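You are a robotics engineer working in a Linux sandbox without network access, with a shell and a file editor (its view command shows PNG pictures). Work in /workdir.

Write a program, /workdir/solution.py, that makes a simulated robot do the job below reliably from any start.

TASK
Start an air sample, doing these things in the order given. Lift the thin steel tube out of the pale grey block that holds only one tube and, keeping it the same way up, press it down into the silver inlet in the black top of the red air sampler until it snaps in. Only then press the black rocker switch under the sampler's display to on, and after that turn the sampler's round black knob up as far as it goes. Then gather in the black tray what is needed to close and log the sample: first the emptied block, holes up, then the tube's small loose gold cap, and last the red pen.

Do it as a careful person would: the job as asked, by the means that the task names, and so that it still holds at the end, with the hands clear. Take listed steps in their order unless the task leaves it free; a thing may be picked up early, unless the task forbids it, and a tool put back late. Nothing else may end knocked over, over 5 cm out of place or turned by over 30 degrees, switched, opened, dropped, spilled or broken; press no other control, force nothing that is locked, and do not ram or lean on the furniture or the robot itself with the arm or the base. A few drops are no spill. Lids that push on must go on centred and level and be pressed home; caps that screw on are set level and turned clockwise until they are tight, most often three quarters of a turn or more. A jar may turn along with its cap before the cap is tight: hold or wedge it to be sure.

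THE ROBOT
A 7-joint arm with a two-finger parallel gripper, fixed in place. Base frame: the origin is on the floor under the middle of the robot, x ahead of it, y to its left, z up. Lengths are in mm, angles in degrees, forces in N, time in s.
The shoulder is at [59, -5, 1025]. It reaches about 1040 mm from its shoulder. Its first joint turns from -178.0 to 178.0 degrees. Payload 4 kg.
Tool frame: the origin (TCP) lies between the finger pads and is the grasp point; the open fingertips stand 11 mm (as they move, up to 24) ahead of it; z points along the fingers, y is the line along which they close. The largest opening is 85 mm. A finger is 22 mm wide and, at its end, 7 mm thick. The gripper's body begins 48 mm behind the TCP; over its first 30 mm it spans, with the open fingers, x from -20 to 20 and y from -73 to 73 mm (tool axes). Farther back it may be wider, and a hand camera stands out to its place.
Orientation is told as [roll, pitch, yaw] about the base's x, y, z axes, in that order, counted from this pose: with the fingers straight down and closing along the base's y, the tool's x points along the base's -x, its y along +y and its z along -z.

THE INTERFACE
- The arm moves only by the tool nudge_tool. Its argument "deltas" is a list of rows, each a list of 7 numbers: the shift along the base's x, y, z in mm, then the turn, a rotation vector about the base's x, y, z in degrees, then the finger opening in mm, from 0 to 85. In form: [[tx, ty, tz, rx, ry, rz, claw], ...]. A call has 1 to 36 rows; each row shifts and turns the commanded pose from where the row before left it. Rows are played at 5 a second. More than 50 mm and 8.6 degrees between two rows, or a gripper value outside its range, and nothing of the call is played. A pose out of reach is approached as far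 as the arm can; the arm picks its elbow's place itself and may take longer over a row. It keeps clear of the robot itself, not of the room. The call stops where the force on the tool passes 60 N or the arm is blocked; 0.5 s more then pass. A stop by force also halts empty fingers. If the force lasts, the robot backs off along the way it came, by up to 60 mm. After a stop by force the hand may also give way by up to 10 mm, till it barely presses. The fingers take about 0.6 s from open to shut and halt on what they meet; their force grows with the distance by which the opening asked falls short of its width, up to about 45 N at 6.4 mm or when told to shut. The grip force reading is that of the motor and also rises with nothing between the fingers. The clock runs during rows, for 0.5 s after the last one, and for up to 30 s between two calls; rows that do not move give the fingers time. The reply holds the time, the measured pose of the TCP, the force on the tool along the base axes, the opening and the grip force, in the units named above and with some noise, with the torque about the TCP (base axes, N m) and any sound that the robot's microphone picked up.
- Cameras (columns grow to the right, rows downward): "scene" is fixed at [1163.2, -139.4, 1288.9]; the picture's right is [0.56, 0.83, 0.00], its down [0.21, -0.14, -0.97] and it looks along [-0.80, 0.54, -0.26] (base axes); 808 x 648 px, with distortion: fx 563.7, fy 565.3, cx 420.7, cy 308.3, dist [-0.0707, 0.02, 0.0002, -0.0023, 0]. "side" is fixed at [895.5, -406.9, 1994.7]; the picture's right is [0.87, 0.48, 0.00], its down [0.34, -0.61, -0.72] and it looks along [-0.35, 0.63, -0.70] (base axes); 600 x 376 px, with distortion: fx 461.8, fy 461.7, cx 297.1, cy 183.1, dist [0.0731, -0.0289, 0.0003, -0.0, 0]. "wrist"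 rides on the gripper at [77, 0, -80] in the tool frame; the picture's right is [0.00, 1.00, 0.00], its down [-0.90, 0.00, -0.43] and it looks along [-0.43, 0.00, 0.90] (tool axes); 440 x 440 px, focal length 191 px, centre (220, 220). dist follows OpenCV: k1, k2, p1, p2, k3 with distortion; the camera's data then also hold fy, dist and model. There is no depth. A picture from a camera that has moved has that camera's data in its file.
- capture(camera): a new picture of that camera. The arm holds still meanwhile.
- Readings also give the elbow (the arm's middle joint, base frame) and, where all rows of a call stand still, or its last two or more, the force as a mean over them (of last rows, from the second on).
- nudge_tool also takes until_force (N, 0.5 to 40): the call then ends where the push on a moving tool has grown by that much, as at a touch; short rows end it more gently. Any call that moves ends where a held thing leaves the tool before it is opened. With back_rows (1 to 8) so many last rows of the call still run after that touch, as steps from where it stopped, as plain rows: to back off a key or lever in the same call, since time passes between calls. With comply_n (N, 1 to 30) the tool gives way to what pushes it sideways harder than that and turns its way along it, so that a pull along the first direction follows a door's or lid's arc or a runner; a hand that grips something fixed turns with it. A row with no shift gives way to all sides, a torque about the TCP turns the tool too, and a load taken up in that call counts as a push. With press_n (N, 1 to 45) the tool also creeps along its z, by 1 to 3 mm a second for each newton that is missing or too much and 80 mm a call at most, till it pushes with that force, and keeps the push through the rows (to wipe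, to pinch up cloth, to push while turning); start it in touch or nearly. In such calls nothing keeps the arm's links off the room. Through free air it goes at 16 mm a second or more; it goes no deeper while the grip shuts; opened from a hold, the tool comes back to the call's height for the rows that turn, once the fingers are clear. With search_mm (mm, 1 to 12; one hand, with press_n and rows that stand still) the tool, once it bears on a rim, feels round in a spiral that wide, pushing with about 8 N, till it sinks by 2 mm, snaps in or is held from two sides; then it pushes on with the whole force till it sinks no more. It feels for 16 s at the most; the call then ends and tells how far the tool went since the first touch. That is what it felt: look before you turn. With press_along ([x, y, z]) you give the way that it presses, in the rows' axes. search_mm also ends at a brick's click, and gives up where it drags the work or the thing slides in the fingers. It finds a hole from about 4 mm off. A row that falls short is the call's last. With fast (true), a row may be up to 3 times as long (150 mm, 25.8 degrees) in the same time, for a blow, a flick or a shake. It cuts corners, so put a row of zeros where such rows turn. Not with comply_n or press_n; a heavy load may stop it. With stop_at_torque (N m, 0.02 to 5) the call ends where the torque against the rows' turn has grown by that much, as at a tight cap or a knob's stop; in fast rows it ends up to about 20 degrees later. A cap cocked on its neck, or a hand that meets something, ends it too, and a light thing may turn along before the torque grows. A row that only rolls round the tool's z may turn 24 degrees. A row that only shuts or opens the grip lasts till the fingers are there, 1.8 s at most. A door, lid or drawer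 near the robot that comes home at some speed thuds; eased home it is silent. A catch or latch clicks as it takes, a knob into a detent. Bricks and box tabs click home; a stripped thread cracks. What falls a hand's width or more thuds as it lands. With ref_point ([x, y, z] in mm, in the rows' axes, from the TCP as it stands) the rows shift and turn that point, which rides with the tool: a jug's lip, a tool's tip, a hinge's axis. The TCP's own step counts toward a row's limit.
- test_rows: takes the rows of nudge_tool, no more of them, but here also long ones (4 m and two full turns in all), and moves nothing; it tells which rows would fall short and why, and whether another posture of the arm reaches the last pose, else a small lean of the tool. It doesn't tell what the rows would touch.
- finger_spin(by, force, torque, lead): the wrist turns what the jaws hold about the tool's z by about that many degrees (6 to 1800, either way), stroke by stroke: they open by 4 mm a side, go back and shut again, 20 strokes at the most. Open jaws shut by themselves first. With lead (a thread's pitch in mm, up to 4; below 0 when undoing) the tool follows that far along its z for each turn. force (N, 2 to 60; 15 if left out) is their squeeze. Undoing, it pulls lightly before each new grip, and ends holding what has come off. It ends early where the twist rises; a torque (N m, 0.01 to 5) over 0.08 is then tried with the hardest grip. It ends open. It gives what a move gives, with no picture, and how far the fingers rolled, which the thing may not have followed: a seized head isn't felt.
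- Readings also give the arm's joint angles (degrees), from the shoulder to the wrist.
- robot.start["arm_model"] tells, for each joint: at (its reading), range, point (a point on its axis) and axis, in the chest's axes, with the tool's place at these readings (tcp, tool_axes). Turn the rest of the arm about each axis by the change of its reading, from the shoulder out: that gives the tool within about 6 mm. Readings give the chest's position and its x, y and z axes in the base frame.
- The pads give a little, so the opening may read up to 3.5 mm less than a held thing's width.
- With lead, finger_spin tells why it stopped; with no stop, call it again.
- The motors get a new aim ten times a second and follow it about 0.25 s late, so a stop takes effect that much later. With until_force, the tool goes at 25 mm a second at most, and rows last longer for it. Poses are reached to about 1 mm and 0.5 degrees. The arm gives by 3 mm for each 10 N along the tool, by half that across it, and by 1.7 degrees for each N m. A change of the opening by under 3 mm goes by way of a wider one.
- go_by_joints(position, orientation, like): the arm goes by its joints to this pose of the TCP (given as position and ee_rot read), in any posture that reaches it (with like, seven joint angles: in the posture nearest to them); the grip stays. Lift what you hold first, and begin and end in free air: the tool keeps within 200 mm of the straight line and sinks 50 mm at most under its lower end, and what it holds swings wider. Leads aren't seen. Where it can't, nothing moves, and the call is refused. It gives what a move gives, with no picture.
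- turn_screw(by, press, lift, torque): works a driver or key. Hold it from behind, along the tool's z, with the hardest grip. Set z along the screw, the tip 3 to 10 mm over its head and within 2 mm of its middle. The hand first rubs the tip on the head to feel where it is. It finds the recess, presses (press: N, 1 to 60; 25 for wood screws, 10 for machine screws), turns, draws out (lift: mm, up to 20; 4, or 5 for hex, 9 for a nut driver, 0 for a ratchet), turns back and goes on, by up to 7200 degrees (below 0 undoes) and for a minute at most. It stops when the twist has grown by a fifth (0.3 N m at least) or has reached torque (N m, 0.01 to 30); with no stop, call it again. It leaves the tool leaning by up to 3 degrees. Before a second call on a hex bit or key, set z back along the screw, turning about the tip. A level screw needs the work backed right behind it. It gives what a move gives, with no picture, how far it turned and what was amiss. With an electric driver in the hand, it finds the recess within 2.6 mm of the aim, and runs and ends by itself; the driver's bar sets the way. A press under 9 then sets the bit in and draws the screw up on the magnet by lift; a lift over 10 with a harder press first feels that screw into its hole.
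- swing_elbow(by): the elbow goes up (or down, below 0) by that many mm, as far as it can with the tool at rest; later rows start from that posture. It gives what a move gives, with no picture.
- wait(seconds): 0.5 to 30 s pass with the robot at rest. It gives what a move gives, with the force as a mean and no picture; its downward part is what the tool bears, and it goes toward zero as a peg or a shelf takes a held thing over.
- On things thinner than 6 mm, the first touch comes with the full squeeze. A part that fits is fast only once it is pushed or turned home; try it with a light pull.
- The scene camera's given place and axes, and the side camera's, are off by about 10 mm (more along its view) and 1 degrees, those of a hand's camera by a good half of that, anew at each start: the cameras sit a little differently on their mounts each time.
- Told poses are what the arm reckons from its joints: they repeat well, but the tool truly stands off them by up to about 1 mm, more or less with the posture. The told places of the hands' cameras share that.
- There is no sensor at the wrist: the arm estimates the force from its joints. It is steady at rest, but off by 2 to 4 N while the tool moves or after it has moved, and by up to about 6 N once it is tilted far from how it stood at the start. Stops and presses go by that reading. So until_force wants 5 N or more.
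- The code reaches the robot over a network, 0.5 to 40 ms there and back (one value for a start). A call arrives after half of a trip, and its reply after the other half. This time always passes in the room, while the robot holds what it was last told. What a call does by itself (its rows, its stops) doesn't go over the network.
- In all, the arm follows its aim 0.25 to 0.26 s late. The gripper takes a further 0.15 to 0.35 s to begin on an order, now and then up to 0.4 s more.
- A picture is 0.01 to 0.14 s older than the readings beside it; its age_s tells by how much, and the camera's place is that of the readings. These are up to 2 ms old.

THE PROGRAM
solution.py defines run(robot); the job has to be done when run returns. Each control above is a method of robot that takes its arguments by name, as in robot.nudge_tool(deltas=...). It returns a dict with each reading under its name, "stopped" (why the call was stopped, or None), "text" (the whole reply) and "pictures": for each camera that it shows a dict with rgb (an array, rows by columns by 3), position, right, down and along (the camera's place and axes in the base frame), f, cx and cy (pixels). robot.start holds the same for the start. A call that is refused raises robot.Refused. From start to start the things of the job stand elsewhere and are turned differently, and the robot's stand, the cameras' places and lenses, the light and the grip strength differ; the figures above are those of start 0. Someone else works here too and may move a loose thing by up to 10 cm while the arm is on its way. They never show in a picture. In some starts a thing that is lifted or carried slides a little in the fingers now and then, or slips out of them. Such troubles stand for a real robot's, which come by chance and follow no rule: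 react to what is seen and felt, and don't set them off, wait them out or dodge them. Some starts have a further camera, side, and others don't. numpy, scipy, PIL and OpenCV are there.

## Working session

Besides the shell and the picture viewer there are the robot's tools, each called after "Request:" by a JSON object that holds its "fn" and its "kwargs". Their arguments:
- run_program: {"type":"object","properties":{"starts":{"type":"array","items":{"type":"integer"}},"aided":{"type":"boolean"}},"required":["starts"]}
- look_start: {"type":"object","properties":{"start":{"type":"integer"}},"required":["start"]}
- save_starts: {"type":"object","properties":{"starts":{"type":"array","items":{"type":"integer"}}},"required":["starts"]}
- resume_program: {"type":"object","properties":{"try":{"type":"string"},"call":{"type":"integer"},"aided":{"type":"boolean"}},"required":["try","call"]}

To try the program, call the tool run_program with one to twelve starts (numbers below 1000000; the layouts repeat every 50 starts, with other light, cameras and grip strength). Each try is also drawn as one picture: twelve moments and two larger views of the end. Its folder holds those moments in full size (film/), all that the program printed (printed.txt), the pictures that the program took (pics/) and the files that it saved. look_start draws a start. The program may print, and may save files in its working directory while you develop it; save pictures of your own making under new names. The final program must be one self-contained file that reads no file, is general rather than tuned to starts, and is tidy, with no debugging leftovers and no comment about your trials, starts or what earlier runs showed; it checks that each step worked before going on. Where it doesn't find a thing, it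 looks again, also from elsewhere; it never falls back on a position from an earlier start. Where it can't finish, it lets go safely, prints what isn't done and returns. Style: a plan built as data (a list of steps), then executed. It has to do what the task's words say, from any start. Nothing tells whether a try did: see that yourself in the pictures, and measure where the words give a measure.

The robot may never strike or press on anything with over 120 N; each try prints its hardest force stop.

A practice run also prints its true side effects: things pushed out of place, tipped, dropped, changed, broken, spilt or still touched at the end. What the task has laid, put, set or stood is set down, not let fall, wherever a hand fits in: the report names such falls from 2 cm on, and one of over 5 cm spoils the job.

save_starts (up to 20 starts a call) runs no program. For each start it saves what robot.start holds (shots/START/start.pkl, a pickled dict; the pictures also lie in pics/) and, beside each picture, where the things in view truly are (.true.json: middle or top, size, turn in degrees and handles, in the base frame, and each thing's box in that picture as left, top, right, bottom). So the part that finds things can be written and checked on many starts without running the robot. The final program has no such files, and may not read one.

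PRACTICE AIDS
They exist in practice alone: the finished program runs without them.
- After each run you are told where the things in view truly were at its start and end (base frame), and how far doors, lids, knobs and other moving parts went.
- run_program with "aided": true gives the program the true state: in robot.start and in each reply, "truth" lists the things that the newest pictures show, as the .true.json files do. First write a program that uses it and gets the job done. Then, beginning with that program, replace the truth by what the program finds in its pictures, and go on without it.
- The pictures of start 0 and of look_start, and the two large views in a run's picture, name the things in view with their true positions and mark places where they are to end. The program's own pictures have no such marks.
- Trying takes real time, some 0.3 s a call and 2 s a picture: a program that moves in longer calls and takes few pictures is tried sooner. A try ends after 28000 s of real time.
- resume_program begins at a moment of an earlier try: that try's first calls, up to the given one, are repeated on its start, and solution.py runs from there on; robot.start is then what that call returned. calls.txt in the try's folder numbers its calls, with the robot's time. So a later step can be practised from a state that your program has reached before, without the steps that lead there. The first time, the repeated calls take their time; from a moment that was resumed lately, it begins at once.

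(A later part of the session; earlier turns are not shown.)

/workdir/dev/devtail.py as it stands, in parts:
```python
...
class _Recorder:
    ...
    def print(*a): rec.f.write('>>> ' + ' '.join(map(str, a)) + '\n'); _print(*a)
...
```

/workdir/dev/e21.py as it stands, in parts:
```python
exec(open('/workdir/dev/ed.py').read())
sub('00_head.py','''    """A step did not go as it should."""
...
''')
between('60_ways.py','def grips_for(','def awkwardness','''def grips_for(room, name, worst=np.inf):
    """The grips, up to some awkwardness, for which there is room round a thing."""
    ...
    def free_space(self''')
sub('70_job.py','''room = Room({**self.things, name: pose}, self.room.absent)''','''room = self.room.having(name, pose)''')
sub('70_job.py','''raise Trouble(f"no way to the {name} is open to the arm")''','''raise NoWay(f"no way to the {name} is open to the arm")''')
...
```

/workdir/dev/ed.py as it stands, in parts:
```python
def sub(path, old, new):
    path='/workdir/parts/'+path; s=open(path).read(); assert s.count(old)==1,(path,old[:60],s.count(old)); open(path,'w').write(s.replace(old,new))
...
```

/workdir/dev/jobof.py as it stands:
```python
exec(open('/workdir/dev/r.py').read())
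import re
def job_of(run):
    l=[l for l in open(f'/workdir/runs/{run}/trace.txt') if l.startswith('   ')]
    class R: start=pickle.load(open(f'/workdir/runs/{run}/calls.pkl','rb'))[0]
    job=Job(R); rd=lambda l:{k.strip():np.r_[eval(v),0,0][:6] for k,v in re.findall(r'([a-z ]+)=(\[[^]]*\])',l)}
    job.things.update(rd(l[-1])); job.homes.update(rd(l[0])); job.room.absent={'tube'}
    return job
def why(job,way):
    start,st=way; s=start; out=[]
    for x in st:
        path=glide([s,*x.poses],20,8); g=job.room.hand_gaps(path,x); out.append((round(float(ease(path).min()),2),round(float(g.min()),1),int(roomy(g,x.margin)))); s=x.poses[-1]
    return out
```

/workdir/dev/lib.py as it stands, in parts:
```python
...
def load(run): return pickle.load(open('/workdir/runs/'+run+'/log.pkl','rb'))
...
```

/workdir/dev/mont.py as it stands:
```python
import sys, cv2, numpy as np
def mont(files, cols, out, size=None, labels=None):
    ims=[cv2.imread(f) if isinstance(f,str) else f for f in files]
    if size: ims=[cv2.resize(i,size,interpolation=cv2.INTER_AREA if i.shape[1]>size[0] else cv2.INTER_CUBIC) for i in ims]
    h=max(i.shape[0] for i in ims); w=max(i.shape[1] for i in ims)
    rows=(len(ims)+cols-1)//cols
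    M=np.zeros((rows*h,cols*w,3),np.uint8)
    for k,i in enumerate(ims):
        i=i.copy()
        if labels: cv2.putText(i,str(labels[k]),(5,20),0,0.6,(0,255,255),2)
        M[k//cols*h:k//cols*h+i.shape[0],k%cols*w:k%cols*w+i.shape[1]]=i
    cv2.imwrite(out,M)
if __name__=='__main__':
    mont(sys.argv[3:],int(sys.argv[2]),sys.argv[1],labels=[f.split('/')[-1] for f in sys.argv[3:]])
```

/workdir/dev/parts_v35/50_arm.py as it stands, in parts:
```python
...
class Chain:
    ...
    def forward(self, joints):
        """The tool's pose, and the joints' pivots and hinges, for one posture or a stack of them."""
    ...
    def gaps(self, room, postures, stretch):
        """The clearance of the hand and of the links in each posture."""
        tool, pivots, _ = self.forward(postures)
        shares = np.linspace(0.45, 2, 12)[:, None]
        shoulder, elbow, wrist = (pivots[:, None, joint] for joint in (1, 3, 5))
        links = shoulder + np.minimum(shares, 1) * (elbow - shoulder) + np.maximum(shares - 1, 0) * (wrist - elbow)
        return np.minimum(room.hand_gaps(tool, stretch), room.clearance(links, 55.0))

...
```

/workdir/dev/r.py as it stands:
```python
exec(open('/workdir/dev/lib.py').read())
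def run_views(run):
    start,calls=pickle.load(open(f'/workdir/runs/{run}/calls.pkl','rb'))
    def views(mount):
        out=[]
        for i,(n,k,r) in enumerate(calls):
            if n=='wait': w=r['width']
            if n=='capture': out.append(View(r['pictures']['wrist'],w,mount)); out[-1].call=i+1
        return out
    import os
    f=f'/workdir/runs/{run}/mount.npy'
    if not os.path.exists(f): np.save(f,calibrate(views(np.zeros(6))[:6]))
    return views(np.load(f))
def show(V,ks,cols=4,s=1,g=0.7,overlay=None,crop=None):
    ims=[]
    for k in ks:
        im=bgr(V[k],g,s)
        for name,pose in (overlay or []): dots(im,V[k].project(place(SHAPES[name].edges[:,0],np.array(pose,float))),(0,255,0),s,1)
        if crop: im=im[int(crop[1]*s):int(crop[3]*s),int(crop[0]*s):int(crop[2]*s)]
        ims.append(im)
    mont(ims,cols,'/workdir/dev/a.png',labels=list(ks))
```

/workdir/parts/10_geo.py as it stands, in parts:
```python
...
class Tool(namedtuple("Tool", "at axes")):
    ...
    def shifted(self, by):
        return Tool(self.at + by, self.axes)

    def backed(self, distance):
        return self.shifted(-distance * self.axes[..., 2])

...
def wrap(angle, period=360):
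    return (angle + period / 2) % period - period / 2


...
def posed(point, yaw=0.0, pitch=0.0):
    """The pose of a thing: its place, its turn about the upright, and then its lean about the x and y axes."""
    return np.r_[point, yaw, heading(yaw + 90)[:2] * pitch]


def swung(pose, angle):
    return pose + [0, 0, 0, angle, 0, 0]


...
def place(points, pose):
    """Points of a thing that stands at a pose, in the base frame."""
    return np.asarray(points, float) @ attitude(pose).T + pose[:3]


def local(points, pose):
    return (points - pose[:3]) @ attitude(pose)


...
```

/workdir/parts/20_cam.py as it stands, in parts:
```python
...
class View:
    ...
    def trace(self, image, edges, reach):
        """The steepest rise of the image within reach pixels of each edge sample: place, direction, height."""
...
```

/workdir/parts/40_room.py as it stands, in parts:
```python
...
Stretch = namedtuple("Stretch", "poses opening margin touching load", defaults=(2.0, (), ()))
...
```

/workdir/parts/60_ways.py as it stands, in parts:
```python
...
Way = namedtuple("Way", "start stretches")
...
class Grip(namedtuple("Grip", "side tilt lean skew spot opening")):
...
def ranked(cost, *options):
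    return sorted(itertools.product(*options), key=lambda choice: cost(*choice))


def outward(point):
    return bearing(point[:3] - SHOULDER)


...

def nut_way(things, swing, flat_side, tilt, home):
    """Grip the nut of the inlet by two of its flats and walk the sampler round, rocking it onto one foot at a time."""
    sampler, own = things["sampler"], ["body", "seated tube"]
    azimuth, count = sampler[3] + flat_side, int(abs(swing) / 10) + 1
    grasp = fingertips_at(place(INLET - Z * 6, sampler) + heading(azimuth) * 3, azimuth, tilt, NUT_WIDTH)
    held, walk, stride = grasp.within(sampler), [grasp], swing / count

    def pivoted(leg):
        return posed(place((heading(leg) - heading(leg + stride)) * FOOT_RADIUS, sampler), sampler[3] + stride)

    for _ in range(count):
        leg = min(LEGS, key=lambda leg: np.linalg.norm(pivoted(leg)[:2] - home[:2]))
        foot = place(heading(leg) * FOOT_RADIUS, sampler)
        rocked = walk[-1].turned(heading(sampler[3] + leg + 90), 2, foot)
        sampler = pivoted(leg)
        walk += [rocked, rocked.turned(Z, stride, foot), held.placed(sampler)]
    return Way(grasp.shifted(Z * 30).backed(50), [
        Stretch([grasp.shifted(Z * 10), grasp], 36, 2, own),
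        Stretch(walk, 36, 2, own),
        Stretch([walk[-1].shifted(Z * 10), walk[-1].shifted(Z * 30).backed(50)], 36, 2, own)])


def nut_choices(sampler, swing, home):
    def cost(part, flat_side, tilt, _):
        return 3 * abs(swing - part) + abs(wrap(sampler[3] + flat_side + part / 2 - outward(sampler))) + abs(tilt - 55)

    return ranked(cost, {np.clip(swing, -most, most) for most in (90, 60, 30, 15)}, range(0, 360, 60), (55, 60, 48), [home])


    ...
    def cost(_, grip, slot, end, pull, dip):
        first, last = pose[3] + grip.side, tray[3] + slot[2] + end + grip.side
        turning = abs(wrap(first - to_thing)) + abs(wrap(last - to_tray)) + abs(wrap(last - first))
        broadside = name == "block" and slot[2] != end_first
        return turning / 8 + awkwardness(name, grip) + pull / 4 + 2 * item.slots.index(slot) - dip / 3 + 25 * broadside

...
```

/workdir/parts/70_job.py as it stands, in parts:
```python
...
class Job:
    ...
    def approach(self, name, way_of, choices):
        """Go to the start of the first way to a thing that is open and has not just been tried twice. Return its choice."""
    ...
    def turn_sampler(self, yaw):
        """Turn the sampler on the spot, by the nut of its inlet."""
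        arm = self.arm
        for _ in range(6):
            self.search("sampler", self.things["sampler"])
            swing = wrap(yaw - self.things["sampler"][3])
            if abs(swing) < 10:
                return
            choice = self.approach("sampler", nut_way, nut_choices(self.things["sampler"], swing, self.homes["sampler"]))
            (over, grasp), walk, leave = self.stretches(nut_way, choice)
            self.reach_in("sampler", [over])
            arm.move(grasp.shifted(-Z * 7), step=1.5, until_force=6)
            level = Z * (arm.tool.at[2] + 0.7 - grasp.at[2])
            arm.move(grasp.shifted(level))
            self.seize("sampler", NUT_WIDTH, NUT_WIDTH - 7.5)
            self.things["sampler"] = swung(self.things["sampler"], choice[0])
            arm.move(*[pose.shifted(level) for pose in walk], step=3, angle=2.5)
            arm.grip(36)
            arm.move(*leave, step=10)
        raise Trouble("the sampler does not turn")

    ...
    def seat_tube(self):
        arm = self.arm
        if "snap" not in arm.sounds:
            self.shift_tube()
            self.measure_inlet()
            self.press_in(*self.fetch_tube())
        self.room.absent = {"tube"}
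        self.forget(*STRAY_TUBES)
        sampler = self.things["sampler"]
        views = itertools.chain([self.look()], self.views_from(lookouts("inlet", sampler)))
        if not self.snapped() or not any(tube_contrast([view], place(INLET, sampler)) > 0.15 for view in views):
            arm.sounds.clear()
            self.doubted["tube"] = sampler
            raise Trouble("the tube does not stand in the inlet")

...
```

```bash
cd /workdir && cat > /tmp/a.py <<'E'
exec(open('/workdir/dev/jobof.py').read())
run='038_start153'
job=job_of(run)
st,calls=pickle.load(open(f'/workdir/runs/{run}/calls.pkl','rb'))
a=np.array(calls[203][2]['joint angles']); b=np.array(calls[204][2]['joint angles'])
print(a,b,calls[204][1]); print(calls[204][2]['text'][:900])
q=np.linspace(a,b,21)
print(np.round(job.arm.chain.gaps(job.room,q,Stretch((),36)),1))
print(np.round(job.arm.chain.forward(q)[0].at[:8]))
print(np.round(job.arm.chain.forward(a)[0].axes,2))
for l in open(f'/workdir/runs/{run}/trace.txt'):
    if l.startswith('   '): print(re.findall('sampler=[^]]*',l))
for i in range(198,204): print(calls[i][2]['position'],calls[i][2]['ee_rot'],calls[i][2]['ft_force'],calls[i][2]['torque'])
E
python /tmp/a.py; python - <<'E'
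import cv2,glob,numpy as np,sys
sys.path.insert(0,'/workdir/dev')
from mont import mont
fs=sorted(glob.glob('/workdir/runs/038_start153/pics/*wrist*.png'))
print(len(fs),fs[-3:])
ims=[(255*(cv2.imread(f)/255)**0.7).astype(np.uint8) for f in fs[-4:]]
ims.append(cv2.resize(cv2.imread('/workdir/runs/038_start153/film/11_689s.png')[150:370,220:440],(440,440)))
ims.append(cv2.resize(cv2.imread('/workdir/runs/038_start153/film/09_432s.png')[150:370,220:440],(440,440)))
mont(ims,3,'/workdir/dev/a.png')
E
```

```text
[ 94.9  23.7  40.   56.    6.5  61.8 -29. ] [ 88.1  26.6  45.9  42.7 -15.8  38.9 -19.8] {'position': [417.70310549299495, 664.6383614921823, 1470.3069291812865], 'orientation': [-49.49241836896624, 70.61697215573206, -179.42897344150768], 'like': [88.9838845980583, 26.977449236131914, 48.492184803039294, 42.71645691397945, -18.396497403389308, 39.31965332502871, -18.612787967440624]}
t: 403.4
position: [417.3, 665.0, 1470.4]
ee_rot: [-49.7, 70.7, -179.6]
ft_force: [-0.1, -3.1, -2.9]
torque: [0.24, 0.11, -0.09]
width: 36.4
grasp_force: 0.1
joint angles: [88.1, 26.6, 45.9, 42.7, -15.8, 38.9, -19.8]
elbow: [74.0, 192.0, 1399.0]
chest position: [-0.0, 0.1, 1024.8]
chest axes: [[1.0, 0.0, 0.0], [0.0, 1.0, 0.0], [0.0, 0.0, 1.0]]
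heard: pop
[17.  10.7  4.2  0.7 -0.8  2.3 11.  21.  29.9 30.5 31.2 31.8 32.4 33.1 33.8 34.5 35.2 36.  36.7 37.5 38.3]
[[ 380.  575. 1280.]
 [ 383.  582. 1288.]
 [ 385.  589. 1295.]
 [ 387.  595. 1303.]
 [ 389.  601. 1312.]
 [ 391.  607. 1320.]
 [ 394.  613. 1329.]
 [ 396.  618. 1338.]]
[[ 0.55  0.58  0.61]
 [ 0.39 -0.82  0.43]
 [ 0.74  0.   -0.67]]
['sampler=[414.0, 596.0, 852.0, 155.0, 0.0, 0.0']
[]
['sampler=[400.6, 600.4, 852.0, 229.9, 0.0, 0.0']
['sampler=[400.5, 599.9, 853.1, 229.9, 0.0, -0.0']
['sampler=[400.5, 600.4, 853.4, 230.0, 0.0, 0.0']
['sampler=[399.6, 600.2, 853.7, 229.5, 0.0, 0.0']
[]
['sampler=[412.7, 600.5, 852.0, 155.5, 0.0, 0.0']
['sampler=[412.7, 600.5, 852.0, 155.5, 0.0, 0.0']
['sampler=[412.7, 600.5, 852.0, 155.5, 0.0, 0.0']
['sampler=[412.7, 600.5, 852.0, 155.5, 0.0, 0.0']
['sampler=[412.3, 598.7, 852.4, 155.5, -0.0, -0.0']
['sampler=[412.3, 598.7, 852.4, 155.5, -0.0, -0.0']
[415.6, 579.9, 1216.2] [-1.0, 50.3, -91.6] [-0.9, 3.8, -2.6] [0.13, 0.08, -0.08]
[410.4, 593.6, 1216.4] [-1.2, 47.2, -117.5] [-3.6, -3.7, -2.0] [0.09, 0.26, -0.01]
[418.9, 583.5, 1218.6] [-2.1, 46.3, -136.9] [-5.0, -3.4, -3.4] [0.2, 0.08, -0.03]
[407.7, 596.8, 1215.5] [-0.5, 47.9, -145.2] [-2.6, -2.1, -1.5] [0.1, 0.3, -0.13]
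[410.3, 597.3, 1215.4] [0.3, 48.0, -144.6] [-0.5, 0.4, 0.2] [-0.22, 0.26, -0.28]
[380.2, 575.8, 1280.3] [0.2, 48.0, -144.6] [1.1, -1.5, -1.8] [0.07, 0.41, -0.02]
48 ['/workdir/runs/038_start153/pics/388_wrist.png', '/workdir/runs/038_start153/pics/399_wrist.png', '/workdir/runs/038_start153/pics/409_wrist.png']
```

View /workdir/dev/a.png

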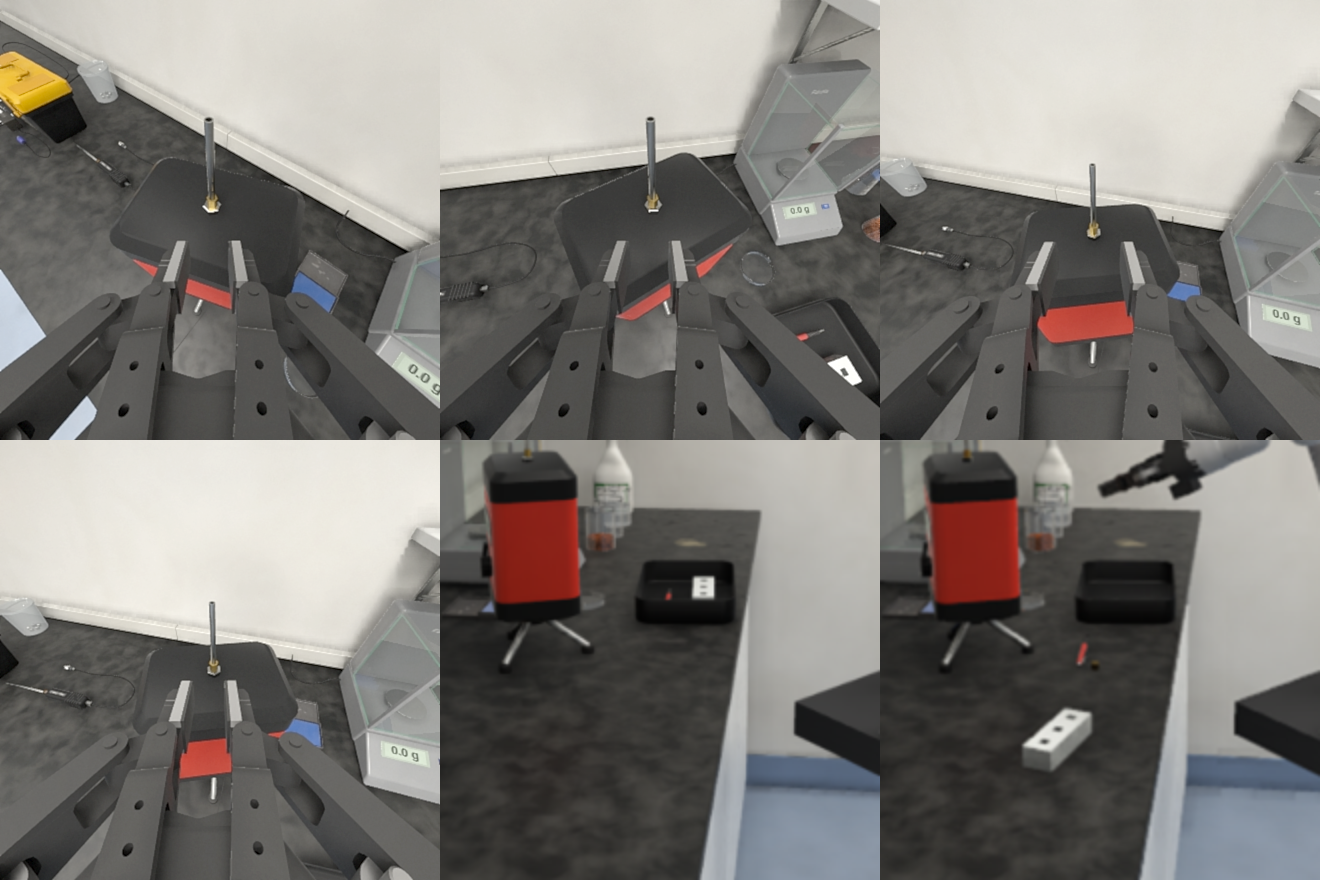

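```bash
cd /workdir && cat parts/10_geo.py
```

```text
# ---------------------------------------------------------------- geometry

X, Y, Z = np.eye(3)
FINGERS_DOWN = np.diag([-1.0, 1.0, -1.0])


class Tool(namedtuple("Tool", "at axes")):
    """A pose of the tool, or a stack of them: the TCP and the tool's axes as columns."""

    def shifted(self, by):
        return Tool(self.at + by, self.axes)

    def backed(self, distance):
        return self.shifted(-distance * self.axes[..., 2])

    def turned(self, axis, angle, about):
        rotation = turn(axis, angle)
        return Tool(about + rotation @ (self.at - about), rotation @ self.axes)

    def placed(self, pose):
        """From the frame of a thing that stands at a pose to the base frame."""
        return Tool(place(self.at, pose), attitude(pose) @ self.axes)

    def within(self, pose):
        """From the base frame to that of a thing."""
        return Tool(local(self.at, pose), attitude(pose).T @ self.axes)

    def carries(self, points):
        return self.at[..., None, :] + points @ np.swapaxes(self.axes, -1, -2)


def unit(v):
    v = np.asarray(v, float)
    return v / np.linalg.norm(v, axis=-1, keepdims=True)


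def flat(v):
    return np.asarray(v, float) * [1, 1, 0]


def at_height(p, z):
    return np.array([p[0], p[1], z], float)


def wrap(angle, period=360):
    return (angle + period / 2) % period - period / 2


def heading(angle):
    return np.array([np.cos(np.radians(angle)), np.sin(np.radians(angle)), 0.0])


def bearing(v):
    return np.degrees(np.arctan2(v[1], v[0]))


def turn(axis, angle):
    """Rotation matrix, or a stack of them, about an axis."""
    return Rotation.from_rotvec(np.multiply.outer(angle, axis), degrees=True).as_matrix()


def aim(azimuth, tilt):
    """Tool axes with the fingers tilted from straight down toward an azimuth, camera on that side."""
    return turn(Z, azimuth) @ turn(Y, 180 - tilt) @ turn(Z, 180)


def posed(point, yaw=0.0, pitch=0.0):
    """The pose of a thing: its place, its turn about the upright, and then its lean about the x and y axes."""
    return np.r_[point, yaw, heading(yaw + 90)[:2] * pitch]


def swung(pose, angle):
    return pose + [0, 0, 0, angle, 0, 0]


def leans(pose):
    return pose[4:].any()


def attitude(pose):
    return turn([*pose[4:], 0], 1) @ turn(Z, pose[3]) if leans(pose) else turn(Z, pose[3])


def place(points, pose):
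    """Points of a thing that stands at a pose, in the base frame."""
    return np.asarray(points, float) @ attitude(pose).T + pose[:3]


def local(points, pose):
    return (points - pose[:3]) @ attitude(pose)


def twist(start, end):
    """The rotation vector that takes one set of axes to another."""
    return Rotation.from_matrix(end @ np.swapaxes(start, -1, -2)).as_rotvec(degrees=True)


def glide(poses, step, angle):
    """The stack of tool poses along straight lines through the given ones, at most step and angle apart."""
    points, axes = [poses[0].at[None]], [poses[0].axes[None]]
    for start, end in zip(poses, poses[1:]):
        shift, spin = end.at - start.at, twist(start.axes, end.axes)
        count = int(max(np.linalg.norm(shift) / step, np.linalg.norm(spin) / angle)) + 1
        shares = np.arange(1, count + 1) / count
        points.append(start.at + np.outer(shares, shift))
        axes.append(turn(spin, shares) @ start.axes)
    return Tool(np.vstack(points), np.vstack(axes))


def fingertip(opening):
    """How far the fingertips stand ahead of the TCP."""
    return np.sqrt(57.15 ** 2 - (opening / 2 - 5.7) ** 2) - 32.85


def outline(corners, spacing, margin=0.12):
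    """Samples along a flat convex polygon: rows of (point, direction along it, direction inward)."""
    corners = np.asarray(corners, float)
    rows = []
    for a, b in zip(corners, np.roll(corners, -1, 0)):
        along, inward = unit(b - a), corners.mean(0) - a
        inward = unit(inward - along * (inward @ along))
        count = max(2, round(np.linalg.norm(b - a) / spacing))
        rows += [(a + (b - a) * share, along, inward) for share in np.linspace(margin, 1 - margin, count)]
    return np.array(rows)


def rectangle(half_x, half_y, z, x=0.0):
    return [[x - half_x, -half_y, z], [x + half_x, -half_y, z], [x + half_x, half_y, z], [x - half_x, half_y, z]]


def hexagon(across_flats, z):
    return [heading(angle) * across_flats / np.sqrt(3) + Z * z for angle in range(0, 360, 60)]


def placed_edges(edges, pose):
    moved = edges @ attitude(pose).T
    moved[:, 0] += pose[:3]
    return moved
```

```bash
cd /workdir && cat > /tmp/e.py <<'E'
exec(open('/workdir/dev/ed.py').read())
sub('60_ways.py','def nut_way(things, swing, flat_side, tilt, home):','def nut_way(things, swing, flat_side, tilt, home, room):')
sub('60_ways.py','return Way(grasp.shifted(Z * 30).backed(50), [','return Way(grasp.shifted(Z * 30).backed(room), [')
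sub('60_ways.py','walk[-1].shifted(Z * 30).backed(50)], 36, 2, own)])','walk[-1].shifted(Z * 30).backed(room)], 36, 2, own)])')
sub('60_ways.py','''    def cost(part, flat_side, tilt, _):
        return 3 * abs(swing - part) + abs(wrap(sampler[3] + flat_side + part / 2 - outward(sampler))) + abs(tilt - 55)

    return ranked(cost, {np.clip(swing, -most, most) for most in (90, 60, 30, 15)}, range(0, 360, 60), (55, 60, 48), [home])
''','''    def cost(part, flat_side, tilt, _, room):
        return 3 * abs(swing - part) + abs(wrap(sampler[3] + flat_side + part / 2 - outward(sampler))) + abs(tilt - 55) - room / 2

    return ranked(cost, {np.clip(swing, -most, most) for most in (90, 60, 30, 15)}, range(0, 360, 60), (55, 60, 48), [home], (90, 55))
''')
sub('70_job.py','''            swing = wrap(yaw - self.things["sampler"][3])
            if abs(swing) < 10:
                return
            choice = self.approach("sampler", nut_way, nut_choices(self.things["sampler"], swing, self.homes["sampler"]))
''','''            sampler = self.things["sampler"]
            if abs(wrap(yaw - sampler[3])) < 10:
                return
            choice = self.approach("sampler", nut_way, nut_choices(sampler, wrap(yaw - sampler[3]), self.homes["sampler"]))
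''')
sub('70_job.py','''            self.things["sampler"] = swung(self.things["sampler"], choice[0])
''','''            turned = swung(sampler, choice[0])
            self.things["sampler"] = turned + posed(walk[-1].at - place(local(grasp.at, sampler), turned))
''')
E
python /tmp/e.py && ./build.sh; cat > /tmp/a.py <<'E'
exec(open('/workdir/dev/jobof.py').read())
import glob
# least model gap to the seated tube over all joint moves and rows after the snap, with the sampler as last seen in that step
for d in sorted(glob.glob('/workdir/runs/03[458]_start*')):
    run=d.split('/')[-1]
    L=open(d+'/trace.txt').read()
    n=L.count('-- nut_way')
    print(run,n,'pop' if "pop" in L else '',end=' | ')
E
python /tmp/a.py; grep -l "heard: pop" runs/0*/trace.txt
```

```text
1700 solution.py
034_start112 0  | 034_start113 0  | 034_start114 2  | 034_start115 2  | 034_start116 0  | 034_start117 0  | 034_start118 2  | 034_start119 0  | 034_start120 0  | 034_start121 2  | 034_start122 0  | 034_start123 2  | 035_start124 0  | 035_start125 2  | 035_start126 0  | 035_start127 0  | 035_start128 0  | 035_start129 2  | 035_start131 4  | 035_start132 0  | 035_start133 2  | 035_start134 0  | 035_start135 0  | 035_start136 0  | 038_start150 0  | 038_start151 3  | 038_start152 0  | 038_start153 2 pop | 038_start154 2  | 038_start155 2  | 038_start156 0  | 038_start157 0  | 038_start158 0  | 038_start159 0  | 038_start160 2  | 038_start161 0  | runs/017_start10/trace.txt
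runs/026_start18/trace.txt
runs/027_start18/trace.txt
runs/032_start111/trace.txt
runs/038_start153/trace.txt
```

```bash
cd /workdir && for r in 017_start10 032_start111; do echo $r; grep -B3 "heard: pop" runs/$r/trace.txt | sed -E 's/ T=\[[^]]*\]//; s/, /,/g' | cut -c1-200; done; for r in 038_start151 038_start155 038_start156; do echo $r; grep -n ">>>\|^==\|^--" runs/$r/trace.txt | cut -c1-150; done
```

```text
017_start10
277 nudge 12 t=503.3 p=[351.5,628.1,1213.4] F=[-3.2,1.0,2.2] w=36.8 q=[40,25,-40,68,26,44,-13]  
278 nudge 1 t=504.0 p=[351.6,627.8,1214.7] F=[-3.2,0.4,-1.7] w=36.4 q=[41,25,-40,68,26,46,-13]  
279 nudge 2 t=506.0 p=[351.7,627.9,1215.7] F=[-2.6,0.0,-0.5] w=15.6 q=[40,25,-40,68,25,45,-13]  
280 nudge 32 t=511.3 p=[356.0,628.0,1226.3] F=[-1.4,-0.3,-3.6] w=10.8 q=[27,42,-63,48,12,64,35] ['heard: pop'] stopped in row 24: the held thing left the tool; the commanded pose is now the measured o
032_start111
127 picture 16
   sampler=[458.5,753.3,852.9,341.9] tray=[477.1,242.4,852.0,123.5] cap=[262.4,516.3,852.0,25.7] pen=[355.2,388.3,852.0,227.2] block=[169.8,673.0,852.0,254.8]
== press the switch to on
128 go_by 0 t=219.9 p=[149.9,781.2,1341.8] F=[-4.8,-1.5,-3.2] w=20.1 q=[72,30,-21,46,12,40,-11] ['heard: pop'] 
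038_start151
1:== find the things
29:== bring the sampler's controls within reach
58:-- nut_way (np.float64(15.0), 180, 60, array([517.73273905, 659.95930342, 852.        , 199.06429107,
96:-- nut_way (np.float64(24.565381942907266), 180, 55, array([517.73273905, 659.95930342, 852.        , 199.06429107,
114:== press the tube into the inlet
135:-- tube_way (70, 0, 0, 0.5, 0)
147:== press the switch to on
157:-- rocker_way (-165, 45, 80)
164:== turn the knob up
167:-- knob_way (-132, 55, 64, 80)
188:== turn the sampler back as it stood
221:-- nut_way (np.float64(-37.94420365380657), 180, 55, array([517.73273905, 659.95930342, 852.        , 199.06429107,
256:== put the block in the tray
259:-- gather_way ('block', Grip(side=0, tilt=18, lean=0, skew=0, spot=0, opening=62), (0, 32, 0), 180, 0, 44)
272:== put the cap in the tray
275:-- gather_way ('cap', Grip(side=0, tilt=0, lean=0, skew=0, spot=0, opening=36), (90, 0, 0), 180, 0, 44)
287:== put the pen in the tray
298:-- gather_way ('pen', Grip(side=0, tilt=0, lean=0, skew=0, spot=14, opening=32), (0, -38, 0), 0, 0, 44)
302:>>> put the pen in the tray: the pen is not where it was
315:-- gather_way ('pen', Grip(side=180, tilt=0, lean=0, skew=0, spot=14, opening=32), (0, -38, 0), 0, 0, 44)
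328:== make sure that the tube is still seated
330:== take the hand clear
333:>>> The job is done.
038_start155
1:== find the things
28:== bring the sampler's controls within reach
53:-- nut_way (np.float64(63.39345320918636), 180, 60, array([419.81003444, 645.35898542, 852.        , 191.01213335,
76:== press the tube into the inlet
100:-- tube_way (70, 20, 20, 0.5, 0)
106:>>> press the tube into the inlet: stopped in row 13: the held thing left the tool; the commanded pose is now the measured one
137:-- lying_tube_way (86, 25, 0.6, 0)
152:== press the switch to on
159:-- rocker_way (-150, 55, 80)
165:== turn the knob up
170:-- knob_way (-156, 20, 95, 80)
186:== turn the sampler back as it stood
214:-- nut_way (np.float64(-60.0), 180, 55, array([419.81003444, 645.35898542, 852.        , 191.01213335,
242:== put the block in the tray
245:-- gather_way ('block', Grip(side=180, tilt=0, lean=0, skew=0, spot=0, opening=62), (0, 32, 0), 0, 0, 44)
258:== put the cap in the tray
261:-- gather_way ('cap', Grip(side=60, tilt=0, lean=0, skew=0, spot=0, opening=36), (90, 0, 30), 180, 0, 44)
273:== put the pen in the tray
282:-- gather_way ('pen', Grip(side=180, tilt=0, lean=0, skew=0, spot=14, opening=32), (0, -38, 0), 180, 0, 44)
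295:== make sure that the tube is still seated
297:== take the hand clear
300:>>> The job is done.
038_start156
1:== find the things
29:== bring the sampler's controls within reach
31:== press the tube into the inlet
50:-- tube_way (70, 20, 20, 0.5, 0)
62:== press the switch to on
72:-- rocker_way (-60, 45, 80)
79:== turn the knob up
88:-- knob_way (0, 65, 64, 80)
90:>>> turn the knob up: the way is no longer open
93:-- knob_way (0, 65, 64, 80)
114:== turn the sampler back as it stood
116:== put the block in the tray
125:-- gather_way ('block', Grip(side=0, tilt=0, lean=0, skew=0, spot=0, opening=62), (58, 0, 90), 0, 0, 44)
138:== put the cap in the tray
141:-- gather_way ('cap', Grip(side=0, tilt=0, lean=0, skew=0, spot=0, opening=36), (-90, 0, 0), 0, 0, 44)
153:== put the pen in the tray
156:-- gather_way ('pen', Grip(side=0, tilt=0, lean=0, skew=0, spot=14, opening=32), (-15, 0, 90), 180, 0, 44)
169:== make sure that the tube is still seated
171:== take the hand clear
174:>>> The job is done.
```

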